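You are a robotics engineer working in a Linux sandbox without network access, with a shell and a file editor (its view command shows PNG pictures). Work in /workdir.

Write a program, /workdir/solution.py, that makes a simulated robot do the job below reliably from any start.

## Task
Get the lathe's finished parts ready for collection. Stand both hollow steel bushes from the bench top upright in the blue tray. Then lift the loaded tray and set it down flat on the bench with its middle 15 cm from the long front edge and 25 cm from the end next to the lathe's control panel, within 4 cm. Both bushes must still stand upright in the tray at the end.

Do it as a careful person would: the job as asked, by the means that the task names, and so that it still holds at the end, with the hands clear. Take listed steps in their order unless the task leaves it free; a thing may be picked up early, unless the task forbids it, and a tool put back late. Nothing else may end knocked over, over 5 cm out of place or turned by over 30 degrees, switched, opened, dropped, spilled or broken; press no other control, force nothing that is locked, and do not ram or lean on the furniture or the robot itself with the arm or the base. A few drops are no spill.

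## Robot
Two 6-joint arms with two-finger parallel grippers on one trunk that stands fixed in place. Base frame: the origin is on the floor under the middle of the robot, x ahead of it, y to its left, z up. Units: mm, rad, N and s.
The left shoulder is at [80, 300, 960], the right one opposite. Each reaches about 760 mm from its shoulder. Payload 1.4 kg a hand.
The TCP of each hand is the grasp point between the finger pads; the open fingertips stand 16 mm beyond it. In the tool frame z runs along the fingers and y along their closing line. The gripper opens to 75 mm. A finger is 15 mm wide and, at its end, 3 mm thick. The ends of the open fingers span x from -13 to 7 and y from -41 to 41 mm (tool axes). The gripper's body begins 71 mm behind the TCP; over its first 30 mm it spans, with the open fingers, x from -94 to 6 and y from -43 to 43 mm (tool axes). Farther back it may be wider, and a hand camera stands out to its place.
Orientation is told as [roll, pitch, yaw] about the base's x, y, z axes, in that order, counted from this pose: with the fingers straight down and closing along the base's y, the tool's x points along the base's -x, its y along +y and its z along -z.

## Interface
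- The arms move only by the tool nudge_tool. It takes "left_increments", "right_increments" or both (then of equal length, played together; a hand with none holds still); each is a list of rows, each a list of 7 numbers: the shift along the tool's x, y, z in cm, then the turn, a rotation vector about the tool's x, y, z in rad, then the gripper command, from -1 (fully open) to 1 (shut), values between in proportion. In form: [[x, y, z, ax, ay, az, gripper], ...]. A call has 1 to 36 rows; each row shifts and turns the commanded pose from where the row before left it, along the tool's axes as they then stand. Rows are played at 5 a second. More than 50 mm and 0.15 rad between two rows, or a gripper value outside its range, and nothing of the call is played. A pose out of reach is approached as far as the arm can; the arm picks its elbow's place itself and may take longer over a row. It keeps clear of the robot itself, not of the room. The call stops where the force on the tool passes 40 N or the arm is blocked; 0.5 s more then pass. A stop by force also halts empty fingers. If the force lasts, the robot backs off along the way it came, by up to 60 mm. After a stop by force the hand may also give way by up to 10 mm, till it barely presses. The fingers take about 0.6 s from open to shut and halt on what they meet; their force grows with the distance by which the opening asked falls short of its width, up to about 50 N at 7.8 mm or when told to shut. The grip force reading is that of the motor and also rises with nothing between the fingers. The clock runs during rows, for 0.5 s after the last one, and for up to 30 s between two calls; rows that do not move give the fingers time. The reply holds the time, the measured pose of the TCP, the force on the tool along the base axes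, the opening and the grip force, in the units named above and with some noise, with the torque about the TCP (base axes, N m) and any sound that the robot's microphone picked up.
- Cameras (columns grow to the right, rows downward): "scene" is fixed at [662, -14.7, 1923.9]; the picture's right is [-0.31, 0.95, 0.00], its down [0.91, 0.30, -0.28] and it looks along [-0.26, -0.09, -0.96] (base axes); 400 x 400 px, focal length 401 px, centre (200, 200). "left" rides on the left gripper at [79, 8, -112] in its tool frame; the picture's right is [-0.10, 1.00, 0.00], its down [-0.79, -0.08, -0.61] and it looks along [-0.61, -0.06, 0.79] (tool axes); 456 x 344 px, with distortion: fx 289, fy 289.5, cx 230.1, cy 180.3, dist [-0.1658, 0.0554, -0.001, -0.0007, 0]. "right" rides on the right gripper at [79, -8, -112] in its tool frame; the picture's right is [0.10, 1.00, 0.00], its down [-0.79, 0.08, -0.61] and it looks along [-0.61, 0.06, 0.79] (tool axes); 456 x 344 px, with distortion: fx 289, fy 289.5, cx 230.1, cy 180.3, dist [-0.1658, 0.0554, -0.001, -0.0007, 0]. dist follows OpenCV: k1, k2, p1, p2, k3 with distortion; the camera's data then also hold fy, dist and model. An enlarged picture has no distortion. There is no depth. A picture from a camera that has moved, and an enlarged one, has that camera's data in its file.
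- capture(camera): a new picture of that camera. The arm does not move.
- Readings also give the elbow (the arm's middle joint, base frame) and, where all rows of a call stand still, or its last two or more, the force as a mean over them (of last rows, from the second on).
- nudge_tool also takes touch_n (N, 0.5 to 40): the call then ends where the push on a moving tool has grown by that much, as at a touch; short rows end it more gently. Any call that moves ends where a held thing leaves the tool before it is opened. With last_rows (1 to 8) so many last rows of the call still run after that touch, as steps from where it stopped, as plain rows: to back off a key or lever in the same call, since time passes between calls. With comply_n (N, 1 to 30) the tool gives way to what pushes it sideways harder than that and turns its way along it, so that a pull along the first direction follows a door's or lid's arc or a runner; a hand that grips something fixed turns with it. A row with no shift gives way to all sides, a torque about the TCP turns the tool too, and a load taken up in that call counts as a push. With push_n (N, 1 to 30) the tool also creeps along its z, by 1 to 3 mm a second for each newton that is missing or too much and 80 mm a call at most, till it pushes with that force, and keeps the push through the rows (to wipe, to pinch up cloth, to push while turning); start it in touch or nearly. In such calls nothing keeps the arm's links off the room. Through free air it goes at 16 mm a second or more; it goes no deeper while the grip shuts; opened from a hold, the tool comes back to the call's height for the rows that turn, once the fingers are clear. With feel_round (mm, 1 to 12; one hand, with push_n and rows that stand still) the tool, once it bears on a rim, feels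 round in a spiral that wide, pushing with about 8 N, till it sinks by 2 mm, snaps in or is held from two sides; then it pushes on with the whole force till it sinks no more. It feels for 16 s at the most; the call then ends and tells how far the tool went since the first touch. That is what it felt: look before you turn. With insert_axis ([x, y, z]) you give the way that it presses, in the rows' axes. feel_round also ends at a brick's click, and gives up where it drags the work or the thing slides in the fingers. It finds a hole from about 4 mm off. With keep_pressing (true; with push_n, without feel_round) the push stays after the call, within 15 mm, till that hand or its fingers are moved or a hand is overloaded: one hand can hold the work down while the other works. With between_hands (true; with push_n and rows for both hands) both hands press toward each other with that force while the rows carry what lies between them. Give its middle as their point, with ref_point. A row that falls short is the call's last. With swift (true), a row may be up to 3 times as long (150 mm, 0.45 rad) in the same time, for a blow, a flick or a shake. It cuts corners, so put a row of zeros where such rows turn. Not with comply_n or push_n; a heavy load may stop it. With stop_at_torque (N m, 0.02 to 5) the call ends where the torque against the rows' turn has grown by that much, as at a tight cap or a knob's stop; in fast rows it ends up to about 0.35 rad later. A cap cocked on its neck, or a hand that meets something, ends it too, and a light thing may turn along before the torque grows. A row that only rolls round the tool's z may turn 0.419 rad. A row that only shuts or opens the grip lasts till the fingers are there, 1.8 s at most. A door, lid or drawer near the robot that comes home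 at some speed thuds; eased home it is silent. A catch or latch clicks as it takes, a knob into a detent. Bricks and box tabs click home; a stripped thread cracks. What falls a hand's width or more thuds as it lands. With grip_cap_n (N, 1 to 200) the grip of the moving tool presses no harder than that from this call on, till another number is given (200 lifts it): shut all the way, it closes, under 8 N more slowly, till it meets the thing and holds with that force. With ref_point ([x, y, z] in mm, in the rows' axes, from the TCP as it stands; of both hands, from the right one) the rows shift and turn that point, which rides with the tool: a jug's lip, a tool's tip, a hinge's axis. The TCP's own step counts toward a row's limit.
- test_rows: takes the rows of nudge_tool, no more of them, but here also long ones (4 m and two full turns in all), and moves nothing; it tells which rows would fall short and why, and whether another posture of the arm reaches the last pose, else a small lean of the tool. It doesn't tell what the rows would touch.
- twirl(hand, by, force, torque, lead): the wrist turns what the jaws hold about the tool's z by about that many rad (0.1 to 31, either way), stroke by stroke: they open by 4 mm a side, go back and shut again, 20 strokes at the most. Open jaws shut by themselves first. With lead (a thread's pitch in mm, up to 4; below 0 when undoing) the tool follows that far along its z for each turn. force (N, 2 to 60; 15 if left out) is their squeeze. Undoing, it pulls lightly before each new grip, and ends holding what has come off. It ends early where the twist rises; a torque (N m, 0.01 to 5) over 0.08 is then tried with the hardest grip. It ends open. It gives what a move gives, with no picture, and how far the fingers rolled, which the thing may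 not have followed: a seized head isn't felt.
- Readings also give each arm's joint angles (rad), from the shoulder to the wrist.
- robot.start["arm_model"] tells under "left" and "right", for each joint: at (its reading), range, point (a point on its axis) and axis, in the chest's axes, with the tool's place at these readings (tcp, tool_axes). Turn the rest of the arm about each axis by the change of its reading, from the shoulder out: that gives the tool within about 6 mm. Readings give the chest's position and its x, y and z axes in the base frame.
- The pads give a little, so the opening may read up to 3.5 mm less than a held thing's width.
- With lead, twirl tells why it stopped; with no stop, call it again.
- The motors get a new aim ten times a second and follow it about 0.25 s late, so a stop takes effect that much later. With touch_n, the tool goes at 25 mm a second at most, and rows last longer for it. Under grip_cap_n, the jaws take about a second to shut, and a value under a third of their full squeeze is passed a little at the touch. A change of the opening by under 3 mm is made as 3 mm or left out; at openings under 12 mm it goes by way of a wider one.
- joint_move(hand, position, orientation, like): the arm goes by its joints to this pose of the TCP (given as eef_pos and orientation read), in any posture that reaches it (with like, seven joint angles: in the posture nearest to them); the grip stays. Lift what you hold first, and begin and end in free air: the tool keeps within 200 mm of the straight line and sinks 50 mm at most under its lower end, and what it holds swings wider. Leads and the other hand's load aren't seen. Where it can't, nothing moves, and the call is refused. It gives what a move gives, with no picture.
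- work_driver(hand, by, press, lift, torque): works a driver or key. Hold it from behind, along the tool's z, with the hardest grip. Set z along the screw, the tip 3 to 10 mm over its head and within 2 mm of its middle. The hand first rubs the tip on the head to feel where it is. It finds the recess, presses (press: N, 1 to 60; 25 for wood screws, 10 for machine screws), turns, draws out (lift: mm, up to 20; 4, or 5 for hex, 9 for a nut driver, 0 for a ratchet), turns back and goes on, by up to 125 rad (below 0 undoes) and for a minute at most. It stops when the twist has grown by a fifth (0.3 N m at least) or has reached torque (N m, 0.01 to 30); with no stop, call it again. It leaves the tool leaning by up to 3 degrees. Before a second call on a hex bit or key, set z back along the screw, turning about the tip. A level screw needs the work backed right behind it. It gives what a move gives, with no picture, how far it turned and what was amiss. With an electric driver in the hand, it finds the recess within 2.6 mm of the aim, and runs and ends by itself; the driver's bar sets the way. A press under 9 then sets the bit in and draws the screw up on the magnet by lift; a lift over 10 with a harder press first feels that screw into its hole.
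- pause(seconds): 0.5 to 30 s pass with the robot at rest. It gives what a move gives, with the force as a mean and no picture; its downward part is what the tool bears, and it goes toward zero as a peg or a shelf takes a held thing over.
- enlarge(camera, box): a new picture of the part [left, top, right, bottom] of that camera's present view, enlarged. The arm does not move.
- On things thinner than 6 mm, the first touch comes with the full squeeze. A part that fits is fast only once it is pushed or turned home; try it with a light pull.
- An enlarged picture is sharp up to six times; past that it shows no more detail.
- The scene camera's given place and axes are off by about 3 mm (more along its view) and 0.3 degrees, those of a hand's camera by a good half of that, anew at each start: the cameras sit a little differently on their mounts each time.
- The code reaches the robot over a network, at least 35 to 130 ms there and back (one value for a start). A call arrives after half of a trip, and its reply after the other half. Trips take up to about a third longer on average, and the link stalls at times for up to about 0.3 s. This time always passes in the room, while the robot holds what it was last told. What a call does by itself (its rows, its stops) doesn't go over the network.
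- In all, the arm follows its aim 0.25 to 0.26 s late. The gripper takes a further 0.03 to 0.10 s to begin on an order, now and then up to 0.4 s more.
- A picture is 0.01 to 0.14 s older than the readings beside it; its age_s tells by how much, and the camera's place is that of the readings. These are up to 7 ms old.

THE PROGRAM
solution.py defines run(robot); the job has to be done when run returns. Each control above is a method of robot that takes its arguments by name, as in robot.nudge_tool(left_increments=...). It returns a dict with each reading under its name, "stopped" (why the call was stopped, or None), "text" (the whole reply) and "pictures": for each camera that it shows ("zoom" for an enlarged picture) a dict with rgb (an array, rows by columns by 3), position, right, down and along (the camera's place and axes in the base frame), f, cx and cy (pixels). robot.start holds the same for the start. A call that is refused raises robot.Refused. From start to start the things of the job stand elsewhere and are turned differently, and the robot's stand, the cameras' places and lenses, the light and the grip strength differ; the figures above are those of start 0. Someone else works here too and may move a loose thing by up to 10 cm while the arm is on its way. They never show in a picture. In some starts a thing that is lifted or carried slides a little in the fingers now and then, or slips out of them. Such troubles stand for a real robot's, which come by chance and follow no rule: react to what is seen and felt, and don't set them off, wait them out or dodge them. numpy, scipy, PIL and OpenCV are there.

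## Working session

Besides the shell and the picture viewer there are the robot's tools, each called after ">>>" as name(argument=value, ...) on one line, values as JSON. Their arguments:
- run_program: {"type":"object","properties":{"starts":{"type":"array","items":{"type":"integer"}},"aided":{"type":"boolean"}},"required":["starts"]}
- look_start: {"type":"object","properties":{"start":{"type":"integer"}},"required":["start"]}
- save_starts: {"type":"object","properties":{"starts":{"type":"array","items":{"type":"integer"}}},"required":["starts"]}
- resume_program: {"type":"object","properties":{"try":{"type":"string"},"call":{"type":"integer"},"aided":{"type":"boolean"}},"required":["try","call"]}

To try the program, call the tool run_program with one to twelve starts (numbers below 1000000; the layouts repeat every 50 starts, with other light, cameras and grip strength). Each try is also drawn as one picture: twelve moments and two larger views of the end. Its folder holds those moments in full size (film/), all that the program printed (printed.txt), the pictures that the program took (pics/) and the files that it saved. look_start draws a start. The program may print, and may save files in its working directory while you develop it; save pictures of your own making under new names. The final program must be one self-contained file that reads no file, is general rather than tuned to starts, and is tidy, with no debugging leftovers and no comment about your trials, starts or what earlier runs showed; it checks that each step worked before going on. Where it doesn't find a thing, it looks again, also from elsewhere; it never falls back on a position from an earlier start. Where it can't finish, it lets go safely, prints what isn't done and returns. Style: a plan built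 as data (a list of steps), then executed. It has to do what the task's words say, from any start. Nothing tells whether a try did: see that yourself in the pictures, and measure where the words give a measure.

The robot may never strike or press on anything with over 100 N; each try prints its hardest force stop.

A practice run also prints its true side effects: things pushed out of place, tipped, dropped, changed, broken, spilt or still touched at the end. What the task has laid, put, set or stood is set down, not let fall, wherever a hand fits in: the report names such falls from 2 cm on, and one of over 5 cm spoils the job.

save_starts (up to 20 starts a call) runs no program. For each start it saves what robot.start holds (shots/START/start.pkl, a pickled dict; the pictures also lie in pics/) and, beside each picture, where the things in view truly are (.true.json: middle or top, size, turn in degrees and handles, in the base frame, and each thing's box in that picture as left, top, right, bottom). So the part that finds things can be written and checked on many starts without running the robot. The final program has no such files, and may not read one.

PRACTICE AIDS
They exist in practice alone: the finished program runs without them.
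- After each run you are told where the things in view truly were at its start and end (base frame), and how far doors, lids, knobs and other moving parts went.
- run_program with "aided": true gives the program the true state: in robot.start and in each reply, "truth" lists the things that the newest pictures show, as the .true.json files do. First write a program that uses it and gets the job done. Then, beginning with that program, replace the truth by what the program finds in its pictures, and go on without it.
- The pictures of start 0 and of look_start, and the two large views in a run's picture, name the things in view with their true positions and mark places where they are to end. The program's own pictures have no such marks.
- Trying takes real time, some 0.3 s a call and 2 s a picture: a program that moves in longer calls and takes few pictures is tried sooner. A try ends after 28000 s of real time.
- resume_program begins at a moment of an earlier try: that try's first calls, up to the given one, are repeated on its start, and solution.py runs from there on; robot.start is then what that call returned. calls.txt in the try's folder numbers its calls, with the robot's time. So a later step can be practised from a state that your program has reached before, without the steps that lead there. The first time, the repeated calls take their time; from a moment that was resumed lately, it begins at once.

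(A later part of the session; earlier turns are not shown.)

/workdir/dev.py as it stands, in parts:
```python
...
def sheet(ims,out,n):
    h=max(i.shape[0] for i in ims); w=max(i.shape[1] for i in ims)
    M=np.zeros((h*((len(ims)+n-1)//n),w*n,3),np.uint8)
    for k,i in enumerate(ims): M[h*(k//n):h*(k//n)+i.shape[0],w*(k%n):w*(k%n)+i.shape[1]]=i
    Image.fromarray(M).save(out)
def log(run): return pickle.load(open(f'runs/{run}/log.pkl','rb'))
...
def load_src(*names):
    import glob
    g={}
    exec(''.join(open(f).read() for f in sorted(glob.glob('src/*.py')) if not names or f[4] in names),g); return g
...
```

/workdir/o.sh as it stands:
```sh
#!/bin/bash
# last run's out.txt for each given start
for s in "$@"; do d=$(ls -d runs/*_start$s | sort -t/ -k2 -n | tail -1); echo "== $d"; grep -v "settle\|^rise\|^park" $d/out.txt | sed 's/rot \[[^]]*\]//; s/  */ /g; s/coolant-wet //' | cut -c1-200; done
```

>>> run_program(starts=[43], aided=true)

```text
start 43: the program ran to its end; ended at 35 s after 51 calls; force stops 0; side effects: none; picture: runs/012_start43/film.png
truly, at the start (base frame, mm): turned bush middle [558.0, -225.0, 900.0], turned 107.0 degrees; finished parts tray top [584.0, -10.0, 882.0], turned -90.0 degrees; coolant-wet bush middle [824.0, 163.0, 900.0], turned -162.0 degrees; finished parts tray middle [584.0, -10.0, 894.0], turned -90.0 degrees; inspection bench top [840.0, -310.0, 880.0], turned -90.0 degrees; hex key set middle [754.0, -160.0, 894.0], turned -75.0 degrees; parts scale tare button middle [794.0, -445.0, 899.0], slid to -0.0 (shut 0.0, open 2.0)
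truly, at the end (base frame, mm): turned bush middle [558.0, -225.0, 900.0], turned 107.0 degrees; finished parts tray top [584.0, -10.0, 882.0], turned -90.0 degrees; coolant-wet bush middle [824.0, 163.0, 900.0], turned -162.0 degrees; finished parts tray middle [584.0, -10.0, 894.0], turned -90.0 degrees; inspection bench top [840.0, -310.0, 880.0], turned -90.0 degrees; marker pen middle [754.0, -30.0, 889.0], turned -20.0 degrees; inspection tray middle [1060.0, 70.0, 894.0], turned -90.0 degrees; hex key set middle [754.0, -160.0, 894.0], turned -75.0 degrees; comparator plunger middle [993.0, -170.0, 1023.0], slid to -0.0 (shut 0.0, open 7.0); length comparator middle [1020.0, -170.0, 985.0], turned -90.0 degrees
truly, parts that move: parts scale tare button slides from 0 (shut) to 2 (open) mm: -0 at the start, -0 to -0 on the way, -0 at the end; comparator plunger slides from 0 (shut) to 7 (open) mm: -0 at the start, -0 to -0 on the way, -0 at the end
```

```bash
cd /workdir; ./o.sh 43 | cut -c1-130;  python3 -c "
from dev import *
G=load_src()
L=log('012_start43'); ims=[]; im2=[]
for t,r in L:
  if t.startswith('scene'):
    v=r['pictures']['zoom']; im=v['rgb'].copy(); R=G['Rotation'].from_euler('xyz',r['left_orientation']).as_matrix()@G['TOOL_DOWN']
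    u=G['project'](v,np.array(r['left_eef_pos'])+16*R[:,2]); cv2.circle(im,tuple(np.round(u).astype(int)),4,(255,0,0),-1); cv2.putText(im,t,(5,120),0,.7,(255,255,0),2); ims.append(im[100:300,60:360])
  if t.startswith('hand'): im2.append(cv2.resize(r['pictures']['left']['rgb'][::-1,::-1][60:300,80:440],(300,200)))
sheet(ims+im2,'pics/o.png',5)"
```

```text
== runs/012_start43
 TRUTH bush [824.0, 163.0, 900.0] -162.0 tilt 0 [880.0, 920.0]
r 776.1861890036437
over left t=13.5 at [712.1 185.4 995.3] err [-2.19 1.07 1.97] F [-1.7, 0.8, 1.5] w 0.0
r720 left t=16.1 at [751. 177. 969.6] err [-2.66 -0.27 6.27] F [-12.4, 2.8, 1.6] w 0.0
 q [0.225, 0.925, 0.0, 1.269, -0.426, 1.513, -1.4] [ 0.22 0.94 1.25 -0.41 1.51 -1.41]
r740 left t=17.8 at [772.4 172.1 969.7] err [-0.95 -1.64 6.37] F [-11.4, 2.0, 0.7] w 0.0
 q [0.225, 1.023, 0.0, 1.082, -0.337, 1.513, -1.4] [ 0.22 1.03 1.08 -0.33 1.51 -1.41]
r760 left t=19.4 at [791.8 168.2 970. ] err [-1.24 -2.01 6.67] F [-5.0, 0.8, -0.1] w 0.0
 q [0.223, 1.129, 0.0, 0.871, -0.232, 1.511, -1.4] [ 0.22 1.14 0.86 -0.22 1.51 -1.41]
r770 left t=20.8 at [801.6 166.2 970.4] err [-1.28 -2.25 7.07] F [-7.5, 1.3, 0.4] w 0.0
 q [0.223, 1.199, 0.0, 0.733, -0.164, 1.511, -1.4] [ 0.22 1.22 0.72 -0.15 1.51 -1.41]
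r777 left t=22.0 at [808.8 164.6 973.7] err [-0.97 -2.61 10.37] F [-3.8, 1.6, 0.3] w 0.0
 q [0.223, 1.265, 0.0, 0.593, -0.094, 1.511, -1.4] [ 0.22 1.28 0.59 -0.09 1.51 -1.41]
r782 left t=23.2 at [813. 163.9 956. ] err [-1.69 -2.43 -7.33] F [5.9, -1.8, 0.0] w 0.0
 q [0.223, 1.353, 0.0, 0.456, -0.007, 1.511, -1.4] [ 0.22 1.35 0.44 -0.02 1.51 -1.41]
r786 left t=24.2 at [815.7 163. 952.4] err [ -2.93 -2.63 -10.93] F [2.1, -0.9, 0.0] w 0.0
 q [0.222, 1.443, 0.0, 0.278, 0.082, 1.511, -1.4] None
r788 left t=25.2 at [816. 163. 952.] err [ -4.6 -2.27 -11.33] F [2.0, -0.8, -1.5] w 0.0 left hand out of reach, approached as far 
 q [0.222, 1.443, 0.0, 0.284, 0.073, 1.511, -1.4] None
r786 left t=26.6 at [816.2 165. 948. ] err [ -2.43 -0.63 -15.33] F [7.0, -1.6, -3.9] w 0.0
 q [0.22, 1.417, 0.0, 0.353, 0.035, 1.511, -1.412] None
r782 left t=27.6 at [815.4 165.3 977.1] err [ 0.71 -1.03 13.77] F [6.7, -2.3, -1.1] w 0.0
 q [0.22, 1.337, 0.0, 0.452, -0.04, 1.511, -1.412] [ 0.22 1.35 0.44 -0.02 1.51 -1.41]
r777 left t=28.8 at [809.6 166.6 977.2] err [-0.17 -0.61 13.87] F [-8.5, 1.4, -0.3] w 0.0
 q [0.22, 1.257, 0.0, 0.616, -0.127, 1.511, -1.412] [ 0.22 1.28 0.59 -0.09 1.51 -1.41]
r770 left t=30.0 at [801.8 168.8 955.9] err [-1.08 0.35 -7.43] F [-6.9, 1.2, -2.3] w 0.0
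 q [0.22, 1.218, 0.0, 0.735, -0.162, 1.511, -1.412] [ 0.22 1.22 0.72 -0.15 1.51 -1.41]
r760 left t=31.4 at [795.3 170.6 961.4] err [ 2.26 0.39 -1.93] F [9.2, -2.3, -1.3] w 0.0
 q [0.22, 1.161, 0.0, 0.836, -0.218, 1.511, -1.412] [ 0.22 1.14 0.86 -0.22 1.51 -1.41]
r740 left t=33.1 at [774.4 175.4 960.6] err [ 1.05 1.66 -2.73] F [10.6, -2.6, -2.0] w 0.0
 q [0.218, 1.042, 0.0, 1.073, -0.333, 1.511, -1.412] [ 0.22 1.03 1.08 -0.33 1.51 -1.41]
r720 left t=34.7 at [755.3 179.1 961.2] err [ 1.64 1.83 -2.13] F [8.6, -1.9, -1.6] w 0.0
 q [0.22, 0.953, 0.0, 1.241, -0.412, 1.511, -1.412] [ 0.22 0.94 1.25 -0.41 1.51 -1.41]
```

View /workdir/pics/o.png

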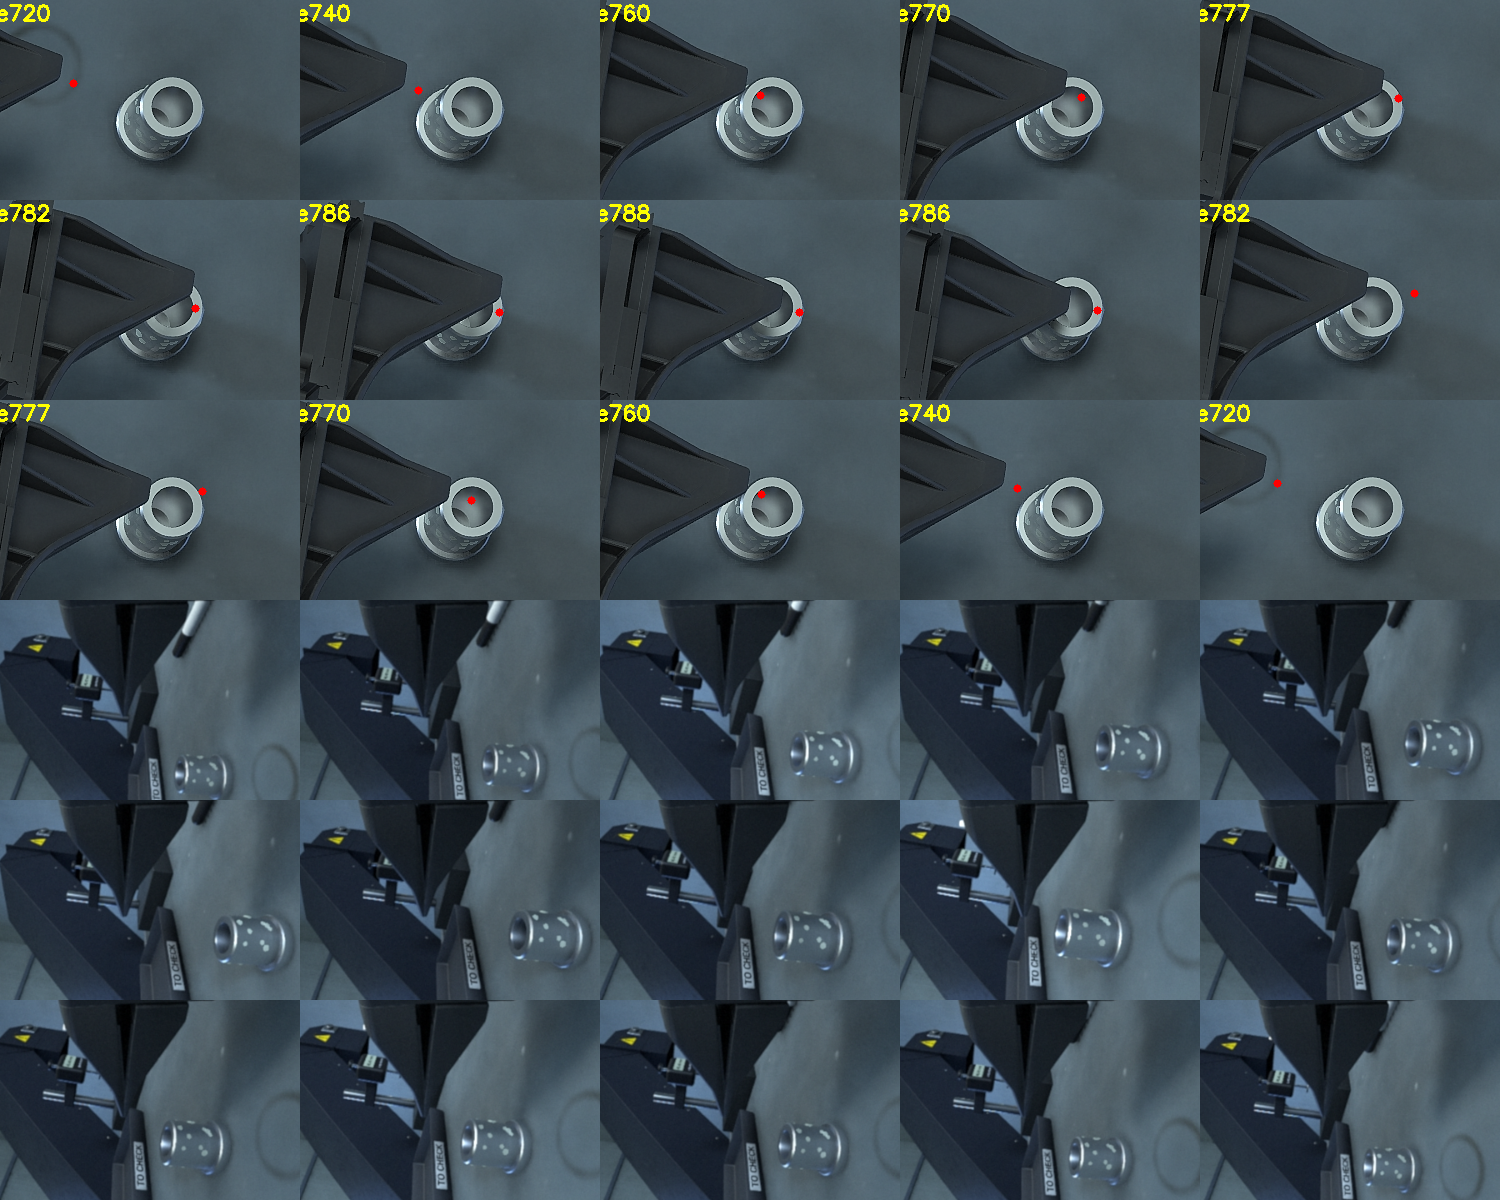

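```bash
cd /workdir; ls; cat src/a_core.py; cat src/b_bush.py
```

```text
cal.py
dev.py
exp
kinfit.py
mont.py
o.sh
pics
runs
shots
solution.py
src
start0
tab.py
import numpy as np
import cv2
from scipy import ndimage
from scipy.optimize import least_squares
from scipy.spatial.transform import Rotation

UP = np.array([0.0, 0.0, 1.0])
TOOL_DOWN = np.diag([-1.0, 1.0, -1.0])
SIDE = {"left": 1, "right": -1}

# Arm: shoulder offset, upper arm, forearm (across, along), wrist link, TCP in the wrist's frame.
SHOULDER, UPPER, FORE_X, FORE_Z, WRIST = 20.0, 264.0, 60.0, 245.0, 74.1
TCP_OFFSET = np.array([44.05, 0.0, 166.1])
FORE, FORE_BEND = np.hypot(FORE_X, FORE_Z), np.arctan2(FORE_X, FORE_Z)
JOINT_MIN = np.array([-2.5, -1.5, 0.24, -1.5, 0.08, -2.02])
JOINT_MAX = np.array([2.5, 2.02, 2.72, 1.5, 3.06, 2.02])


def turn(vector):
    """Rotation matrix of a rotation vector."""
    return cv2.Rodrigues(np.asarray(vector, float))[0]


def turn_between(a, b):
    """Rotation vector, in a's own axes, that takes the frame a to b."""
    return Rotation.from_matrix(a.T @ b).as_rotvec()


def heading(angle):
    return np.array([np.cos(angle), np.sin(angle), 0.0])


def wrap(angle, period=2 * np.pi):
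    return (angle + period / 2) % period - period / 2


def tool_frame(yaw, lean, roll=0.0):
    """Tool axes with the fingers leaning from straight down toward the heading yaw."""
    return turn(UP * yaw) @ turn([0, -lean, 0]) @ TOOL_DOWN @ turn(UP * roll)


def arm_root(hand):
    return np.array([60.0, 300.0 * SIDE[hand], 960.0])


def bearing(hand, point):
    """Heading and level distance of a point from the arm's root."""
    d = np.asarray(point)[:2] - arm_root(hand)[:2]
    return np.arctan2(d[1], d[0]), np.hypot(*d)


def forward(hand, q):
    """TCP position and tool axes at the joint angles q."""
    s = SIDE[hand]
    R = turn(-s * q[0] * UP)
    p = arm_root(hand) + R @ [SHOULDER, 0, 0]
    for angle, link in zip(q[1:4], ([0, 0, UPPER], [-FORE_X, 0, FORE_Z], [0, 0, WRIST])):
        R = R @ turn([0, angle, 0])
        p = p + R @ link
    R = R @ turn([-s * (q[4] - np.pi / 2), 0, 0]) @ turn(-s * q[5] * UP)
    return p + R @ TCP_OFFSET, R


def inverse(hand, p, R):
    """Joint angles, elbow up, for a pose of the TCP; None where there are none."""
    s = SIDE[hand]
    wrist = p - R @ TCP_OFFSET - arm_root(hand)
    azimuth = np.arctan2(wrist[1], wrist[0])
    local = turn(-azimuth * UP) @ R
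    pitch = np.arctan2(local[0, 2], local[2, 2]) % (2 * np.pi)
    local = turn([0, -pitch, 0]) @ local
    swing = np.arctan2(-local[1, 2], local[2, 2])
    roll = np.arctan2(-local[0, 1], local[0, 0])
    r = np.hypot(*wrist[:2]) - SHOULDER - WRIST * np.sin(pitch)
    z = wrist[2] - WRIST * np.cos(pitch)
    cosine = (r * r + z * z - UPPER ** 2 - FORE ** 2) / (2 * UPPER * FORE)
    if abs(cosine) > 1:
        return None
    bend = np.arccos(cosine)
    lift = np.arctan2(r, z) - np.arctan2(FORE * np.sin(bend), UPPER + FORE * np.cos(bend))
    elbow = bend + FORE_BEND
    q = np.array([-s * azimuth, lift, elbow, pitch - lift - elbow, np.pi / 2 - s * swing, -s * roll])
    return q if (q >= JOINT_MIN).all() and (q <= JOINT_MAX).all() else None


def project(view, points):
    """Pixel positions (array indices) of points of the base frame in a picture."""
    d = np.asarray(points, float) - view["position"]
    depth = np.maximum(d @ view["along"], 1.0)
    x, y = d @ view["right"] / depth, d @ view["down"] / depth
    if view.get("dist") is not None:
        k1, k2, p1, p2, k3 = view["dist"]
        r = np.minimum(x * x + y * y, 2.0)
        g = 1 + r * (k1 + r * (k2 + r * k3))
        x, y = x * g + 2 * p1 * x * y + p2 * (r + 2 * x * x), y * g + p1 * (r + 2 * y * y) + 2 * p2 * x * y
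    return np.stack([view["cx"] + view["f"] * x, view["cy"] + view.get("fy", view["f"]) * y], -1) - 0.5


def sight_lines(view, pixels):
    """Directions in the base frame along which a picture sees these pixels."""
    fy = view.get("fy", view["f"])
    xy = (np.asarray(pixels, float) + 0.5 - [view["cx"], view["cy"]]) / [view["f"], fy]
    if view.get("dist") is not None:
        flat = cv2.undistortPoints(xy.reshape(-1, 1, 2), np.eye(3), np.asarray(view["dist"], float))
        xy = flat.reshape(xy.shape)
    return xy[..., :1] * view["right"] + xy[..., 1:] * view["down"] + view["along"]


def onto_plane(view, pixels, z):
    lines = sight_lines(view, pixels)
    return view["position"] + lines * (z - view["position"][2]) / lines[..., 2:]


def sample(image, pixels):
    """Bilinear values of an image at an array of pixel positions; NaN outside it."""
    grid = np.asarray(pixels, np.float32).reshape(-1, pixels.shape[-2], 2)
    values = cv2.remap(image.astype(np.float32), grid, None, cv2.INTER_LINEAR,
                       borderMode=cv2.BORDER_CONSTANT, borderValue=(np.nan,) * 3)
    return values.reshape(pixels.shape[:-1] + image.shape[2:])


# ---------------------------------------------------------------- seeing bushes

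BENCH_Z = 880.0
BUSH_RADIUS, BUSH_HEIGHT, BORE_RADIUS, FLANGE_RADIUS, FLANGE_HEIGHT = 16.0, 40.0, 10.0, 19.5, 7.0


def edge_field(rgb, blur):
    """Strength and direction of a picture's edges, as (strength, cos 2a, sin 2a) * strength."""
    image = cv2.GaussianBlur(np.sqrt(rgb.astype(np.float32) + 4), (0, 0), blur)
    gx, gy = (cv2.Sobel(image, cv2.CV_32F, *order) for order in ((1, 0), (0, 1)))
    xx, yy, xy = (gx * gx).sum(2), (gy * gy).sum(2), (gx * gy).sum(2)
    size = np.sqrt(xx + yy) + 1e-6
    strength = size / (size + max(4 * np.median(size), np.percentile(size, 90)))
    return np.dstack([strength, strength * (xx - yy) / size ** 2, strength * 2 * xy / size ** 2])


def bush_edges(toward):
    """Points and tangents of the edges that an upright bush shows in the direction toward."""
    front = np.arctan2(toward[1], toward[0])
    slope = np.hypot(*toward[:2]) / max(abs(toward[2]), 1e-3)
    points, tangents = [], []
    for radius, z, count, half in ((BUSH_RADIUS - 0.9, BUSH_HEIGHT, 36, np.pi), (BORE_RADIUS, BUSH_HEIGHT, 30, np.pi),
                                   (FLANGE_RADIUS - 0.8, FLANGE_HEIGHT, 22, 1.9), (FLANGE_RADIUS, 0.5, 10, 1.5)):
        for a in front + half * (2 * (np.arange(count) + 0.5) / count - 1):
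            points.append(radius * heading(a) + z * UP)
            tangents.append(heading(a + np.pi / 2))
    for z in np.linspace(FLANGE_HEIGHT + 3, BUSH_HEIGHT - 3, int(min(9, 9 * slope))):
        for a in (front - 1.48, front + 1.48):
            points.append(BUSH_RADIUS * heading(a) + z * UP)
            tangents.append(UP)
    return np.array(points), np.array(tangents)


def edge_match(view, field, points, tangents):
    """Mean agreement of model edges (last two axes of points) with a picture's edges."""
    pixels = project(view, points)
    along = project(view, points + tangents) - pixels
    along /= np.linalg.norm(along, axis=-1, keepdims=True) + 1e-9
    f = np.nan_to_num(sample(field, pixels))
    return np.mean(f[..., 1] * (along[..., 1] ** 2 - along[..., 0] ** 2) - 2 * f[..., 2] * along[..., 0] * along[..., 1], -1)


def grid(*axes):
    return np.stack(np.meshgrid(*axes, indexing="ij"), -1).reshape(-1, len(axes))


def climb(score, start, steps, rounds=4):
    """Local maximum of a function that scores many parameter rows at once."""
    best, steps = np.array(start, float), np.array(steps, float)
    moves = grid(*[(0, -1, 1) if step else (0,) for step in steps])
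    for _ in range(rounds):
        for _ in range(12):
            values = score(best + moves * steps)
            pick = int(np.argmax(values))
            if pick == 0:
                break
            best += moves[pick] * steps
        steps /= 2
    return best, float(values[pick])


def tipped(points, tilts):
    """Points turned by each of the small rotation vectors in tilts."""
    return points @ Rotation.from_rotvec(tilts).as_matrix().transpose(0, 2, 1)


def fit_bush(view, foot, span, depth=0.0, tilt=0.0):
    """Foot, tilt and match of the bush within span of the given foot.

    With depth, its distance from the camera may differ that much; else it keeps to the foot's height.
    With tilt, its axis may lean by about that many rad.
    """
    toward = view["position"] - foot - UP * BUSH_HEIGHT / 2
    distance = np.linalg.norm(toward)
    toward /= distance
    scale = view["f"] / distance
    points, tangents = bush_edges(toward)
    across = np.cross(UP, toward)
    across /= np.linalg.norm(across)
    axes = np.array([across, np.cross(toward, across), toward] if depth else np.eye(3))
    middle = UP * BUSH_HEIGHT * 0.75

    def score(field, rows):
        tilts = rows[:, 3:] @ np.array([across, np.cross(UP, across)])
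        placed = tipped(points - middle, tilts) + middle + foot + (rows[:, :3] @ axes)[:, None]
        return edge_match(view, field, placed, tangents) - 0.02 * (rows[:, 3:] ** 2).sum(1) / max(tilt, 1e-3) ** 2

    coarse, fine = (edge_field(view["rgb"], max(blur * scale, 0.7)) for blur in (0.7, 0.3))
    shifts = np.arange(-span, span + 0.1, 1.5)
    rows = grid(shifts, shifts, np.arange(-depth, depth + 0.1, distance / 20), [0], [0])
    values = np.concatenate([score(coarse, part) for part in np.array_split(rows, len(rows) // 4000 + 1)])
    steps = np.array([1, 1, distance / 40 if depth else 0, tilt / 2, tilt / 2])
    fits = []
    for _ in range(3):
        row = rows[np.argmax(values)]
        values[np.abs(rows[:, :2] - row[:2]).max(1) < 2] = -1
        row, _ = climb(lambda r: score(coarse, r), row, steps, 2)
        fits.append(climb(lambda r: score(fine, r), row, steps / 2, 3))
    row, match = max(fits, key=lambda fit: fit[1])
    lean = row[3:] @ np.array([across, np.cross(UP, across)])
    return foot + row[:3] @ axes + middle - turn(lean) @ middle, lean, match
```

```bash
cd /workdir; cat exp/b2.py; cat exp/e5.py; cat dev.py; cat o.sh; nproc; free -g
```

```text
import pickle,sys
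np.set_printoptions(precision=2, suppress=True, linewidth=160)
rad=np.radians
OUT=open('out.txt','w')
def say(*a): print(*a,file=OUT,flush=True)
def pose(r,h): return np.array(r[h+'_eef_pos'],float), Rotation.from_euler('xyz',r[h+'_orientation']).as_matrix()@TOOL_DOWN
def ori(y,p,r=0): return tool_frame(rad(y),rad(p),rad(r))
def thing(r,name):
    for a in r.get('truth',[]):
        if name in a['name'] and 'centre' in a: return a
class Bot:
    def __init__(s,robot):
        s.robot=robot; s.r=robot.start; s.g={h:1-2*s.r[h+'_grip_width']/75 for h in SIDE}; s.g={h:float(np.clip(g if g<-.9 else 1,-1,1)) for h,g in s.g.items()}; s.log=[]; s.cmd={h:pose(s.r,h) for h in SIDE}
    def play(s,h,poses,tag='',**k):
        for i in range(0,len(poses),36):
            p0,Ra=s.cmd[h]; rows=[]
            for p,R in poses[i:i+36]:
                rows.append([*map(float,Ra.T@(p-p0)/10),*map(float,turn_between(Ra,R)),s.g[h]]); p0,Ra=p,R
            r=s.r=s.robot.nudge_tool(**{h+'_increments':rows},**k); s.log.append((tag,r))
            s.cmd[h]=(p0,Ra)
            odd=[l for l in r['text'].split('\n') if not l.startswith(('left_','right_','chest','time','left joints','right joints'))]
            if r['stopped'] or 'out of reach' in r['text']: s.cmd[h]=pose(r,h); break
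        q,Q=pose(r,h)
        say(f"{tag} {h} t={r['time']} at {q} err {q-p0} rot {np.degrees(Rotation.from_matrix(Q@Ra.T).as_rotvec())} F {r[h+'_contact_force']} w {r[h+'_grip_width']}",*odd)
        return r
    def line(s,h,p,R=None,step=30,tag='',**k):
        p=np.array(p,float); p0,Ra=s.cmd[h]
        if R is None: R=Ra
        w=turn_between(Ra,R); n=int(max(1,np.ceil(np.linalg.norm(p-p0)/step),np.ceil(np.linalg.norm(w)/.12)))
        return s.play(h,[(p0+(p-p0)*i/n,Ra@turn(w*i/n)) for i in range(1,n+1)],tag,**k)
    def by(s,h,d,**k): return s.line(h,s.cmd[h][0]+d,**k)
    def go(s,h,p,R,tag=''):
        p=np.array(p,float); q1=inverse(h,p,R)
        if q1 is None: say('no ik',tag,p); return None
        q0=inverse(h,*s.cmd[h])
        if q0 is None: q0=np.delete(s.r[h+'_joint angles'],2)
        for n in range(1,100):
            P=[s.cmd[h]]+[forward(h,q0+(q1-q0)*i/n) for i in range(1,n+1)]
            if all(np.linalg.norm(a[0]-b[0])<40 and np.linalg.norm(turn_between(a[1],b[1]))<.14 for a,b in zip(P,P[1:])): break
        return s.play(h,P[1:],tag)
    def settle(s,h,p,n=3,tol=1.2):
        for i in range(n):
            e=np.array(p)-pose(s.r,h)[0]
            if np.linalg.norm(e)<tol: break
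            s.by(h,e,tag='  settle')
    def grip(s,h,g,n=1,**k):
        s.g[h]=g; return s.play(h,[s.cmd[h]]*n,'grip',**k)
    def cap(s,c,tag='cap'):
        r=s.robot.capture(camera=c); s.log.append((tag,{**s.r,**r})); s.last=r; return r['pictures'][c]
    def zoom(s,c,box,tag='zoom'):
        r=s.robot.enlarge(camera=c,box=box); s.log.append((tag,{**s.r,**r})); s.last=r; return r['pictures']['zoom']
    def zoom_at(s,P,half,tag='zoom'):
        u,v=np.clip(project(s.robot.start['pictures']['scene'],P),half,400-half)
        return s.zoom('scene',[int(u-half),int(v-half),int(u-half)+2*half,int(v-half)+2*half],tag)
    def save(s): pickle.dump([(t,dict(r)) for t,r in s.log],open('log.pkl','wb'))
def park(b,h):
    s=SIDE[h]; a=rad(65*s); return b.go(h,arm_root(h)+270*heading(a)+[0,0,60],tool_frame(a,rad(15)),'park')
def rise(b):
    for h in SIDE:
        p=b.cmd[h][0]; b.line(h,[p[0],p[1],max(p[2],1000)],ori(0,10),tag='rise'); park(b,h)
def tr(b,name,cam='scene'):
    b.cap(cam,'truth'); t=thing(b.last,name)
    if t: say('   TRUTH',t['name'],t['centre'],t['yaw'],'tilt',t['tilt'],t['foot_top_z'])
    return t
def hand_view(b,h):
    p,R=pose(b.r,h); s=SIDE[h]
    ax=np.array([[-0.10*s,1,0],[-0.79,-0.08*s,-0.61],[-0.61,-0.06*s,0.79]]); ax/=np.linalg.norm(ax,axis=1)[:,None]
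    return dict(position=p+R@[79,8*s,-112],right=R@ax[0],down=R@ax[1],along=R@ax[2],f=289,cx=230,cy=180,dist=[-0.1658,0.0554,0,0,0])
def locate(b,h,B,span=24,depth=25,tag='loc'):
    v=hand_view(b,h); u=project(v,B+[0,0,20]); d=np.linalg.norm(v['position']-B); hh=min(170,int(289*(span+35)/d)); hw=int(hh*1.32)
    x,y=int(np.clip(u[0],hw,456-hw)),int(np.clip(u[1],hh,344-hh))
    z=b.zoom(h,[x-hw,y-hh,x+hw,y+hh],tag)
    f,l,m=fit_bush(z,B,span,depth,0.08); t=thing(b.last,'wet')
    say('   LOC',f,'d',f-B,'lean',np.degrees(l),'m %.2f'%m,'| tcp-foot',turn(-l)@(pose(b.r,h)[0]-f),'TRUTH',t and (t['centre'],t['tilt']))
    return f,l,m
def steepest(h,tipw,local,roll,az,lo=40):
    for lean in np.arange(lo,90,0.5):
        for dy in (0,2,-2,4,-4,6,-6,8,-8,10,-10,13,-13):
            R=tool_frame(az+rad(dy),rad(lean),rad(roll)); q=inverse(h,tipw-R@local,R)
            if q is not None and q[2]>0.40: return lean,R
def run(robot):
    b=Bot(robot); rise(b)
    T=tr(b,'tray'); c=np.array(T['centre']); u=heading(rad(T['yaw'])); u*=np.sign(u[1]); v=np.cross(UP,u)
    for h,name,off in (('left','wet',1),('right','turned',-1)):
        B=np.array(tr(b,name)['centre']); az,r=bearing(h,B); lean=rad(np.interp(r,[400,640],[30,45])); R=tool_frame(az,lean)
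        b.go(h,[*(B[:2]-70*heading(az)[:2]),990],R,'over')
        B=np.array(tr(b,name)['centre']); az,r=bearing(h,B); R=tool_frame(az,lean)
        G=B+[0,0,6]
        for d in (70,35,0):
            P=G-d*R[:,2]; b.line(h,P,R,tag=f'near{d}'); b.settle(h,P); b.cap(h,f'{h} {d}'); b.zoom(h,[150,30,310,230] if d else [150,70,310,270],f'{h} z{d}')
        b.grip(h,1); tr(b,name,h); b.by(h,[0,0,50],step=15,tag='lift'); tr(b,name,h)
        P=c+u*70+v*off*28; P[2]=G[2]+50; R=tool_frame(bearing(h,P)[0],lean)
        b.line(h,P,R,step=20,tag='carry'); tr(b,name,h)
        P[2]=G[2]+1; b.line(h,P,step=8,tag='down'); b.settle(h,P); tr(b,name,h)
        b.grip(h,-0.3); tr(b,name,h); b.line(h,P-60*R[:,2]+[0,0,20],tag='back'); tr(b,name,h); b.g[h]=-1; park(b,h)
    h='left'; G=c+u*123.5; G[2]=902; yaw=np.arctan2(-v[1],-v[0]); R=tool_frame(yaw,rad(25)); b.g[h]=0.1
    b.go(h,G+[0,0,80],R,'over'); b.cap(h,'tray80'); b.line(h,G+[0,0,35],tag='over'); b.cap(h,'tray35'); b.line(h,G,step=10,tag='down'); b.settle(h,G); b.cap(h,'tray0')
    b.grip(h,1); tr(b,'tray',h)
    for k in range(5): b.by(h,[0,0,15],step=5,tag='lift'); tr(b,'tray'); tr(b,'wet',h)
    b.by(h,[40,200,0],step=10,tag='carry'); tr(b,'tray'); tr(b,'wet'); tr(b,'turned')
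    b.by(h,[0,0,-75],step=5,tag='down'); tr(b,'tray')
    b.grip(h,0.1); b.by(h,[0,0,70],tag='up'); tr(b,'tray')
    b.save()
import pickle,json,numpy as np,cv2
from PIL import Image,ImageDraw
def start(s): return pickle.load(open(f'shots/{s}/start.pkl','rb'))
def truth(s):
    d={}
    for c in ('scene','left','right'):
        for a in json.load(open(f'shots/{s}/pics/000_{c}.true.json'))['things']:
            if a['name']=='finished parts tray' and 'top' in a: continue
            d.setdefault(a['name'],a)
    return d
def proj(p,P):
    d=np.asarray(P,float)-p['position']
    z=d@p['along']; x=d@p['right']/z; y=d@p['down']/z
    if 'dist' in p:
        k1,k2,p1,p2,k3=p['dist']; r=x*x+y*y; g=1+k1*r+k2*r*r+k3*r**3
        x,y=x*g+2*p1*x*y+p2*(r+2*x*x), y*g+p1*(r+2*y*y)+2*p2*x*y
    return np.stack([p['cx']+p['f']*x,p['cy']+p.get('fy',p['f'])*y],-1)
def ortho(p,z,x0,x1,y0,y1,res):
    X,Y=np.meshgrid(np.arange(x1,x0,-res),np.arange(y1,y0,-res),indexing='ij')
    uv=proj(p,np.stack([X,Y,np.full(X.shape,z)],-1)).astype(np.float32)-0.5
    return cv2.remap(p['rgb'],uv[...,0],uv[...,1],cv2.INTER_CUBIC)
def sheet(ims,out,n):
    h=max(i.shape[0] for i in ims); w=max(i.shape[1] for i in ims)
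    M=np.zeros((h*((len(ims)+n-1)//n),w*n,3),np.uint8)
    for k,i in enumerate(ims): M[h*(k//n):h*(k//n)+i.shape[0],w*(k%n):w*(k%n)+i.shape[1]]=i
    Image.fromarray(M).save(out)
def log(run): return pickle.load(open(f'runs/{run}/log.pkl','rb'))
def gam(i,g=0.7): return (255*(i/255.)**g).astype(np.uint8)
def load_src(*names):
    import glob
    g={}
    exec(''.join(open(f).read() for f in sorted(glob.glob('src/*.py')) if not names or f[4] in names),g); return g
def draw_bush(G,v,foot,lean=(0,0,0),k=1):
    im=cv2.resize(v['rgb'],None,fx=k,fy=k,interpolation=cv2.INTER_CUBIC)
    t=v['position']-foot; P,_=G['bush_edges'](t/np.linalg.norm(t))
    for u in G['project'](v,P@G['turn'](lean).T+foot): cv2.circle(im,tuple(np.round(((u+.5)*k-.5)*16).astype(int)),14,(255,0,0),-1,cv2.LINE_AA,4)
    return im
#!/bin/bash
# last run's out.txt for each given start
for s in "$@"; do d=$(ls -d runs/*_start$s | sort -t/ -k2 -n | tail -1); echo "== $d"; grep -v "settle\|^rise\|^park" $d/out.txt | sed 's/rot \[[^]]*\]//; s/  */ /g; s/coolant-wet //' | cut -c1-200; done
2
               total        used        free      shared  buff/cache   available
Mem:               3           0           3           0           0           3
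Swap:              0           0           0
```

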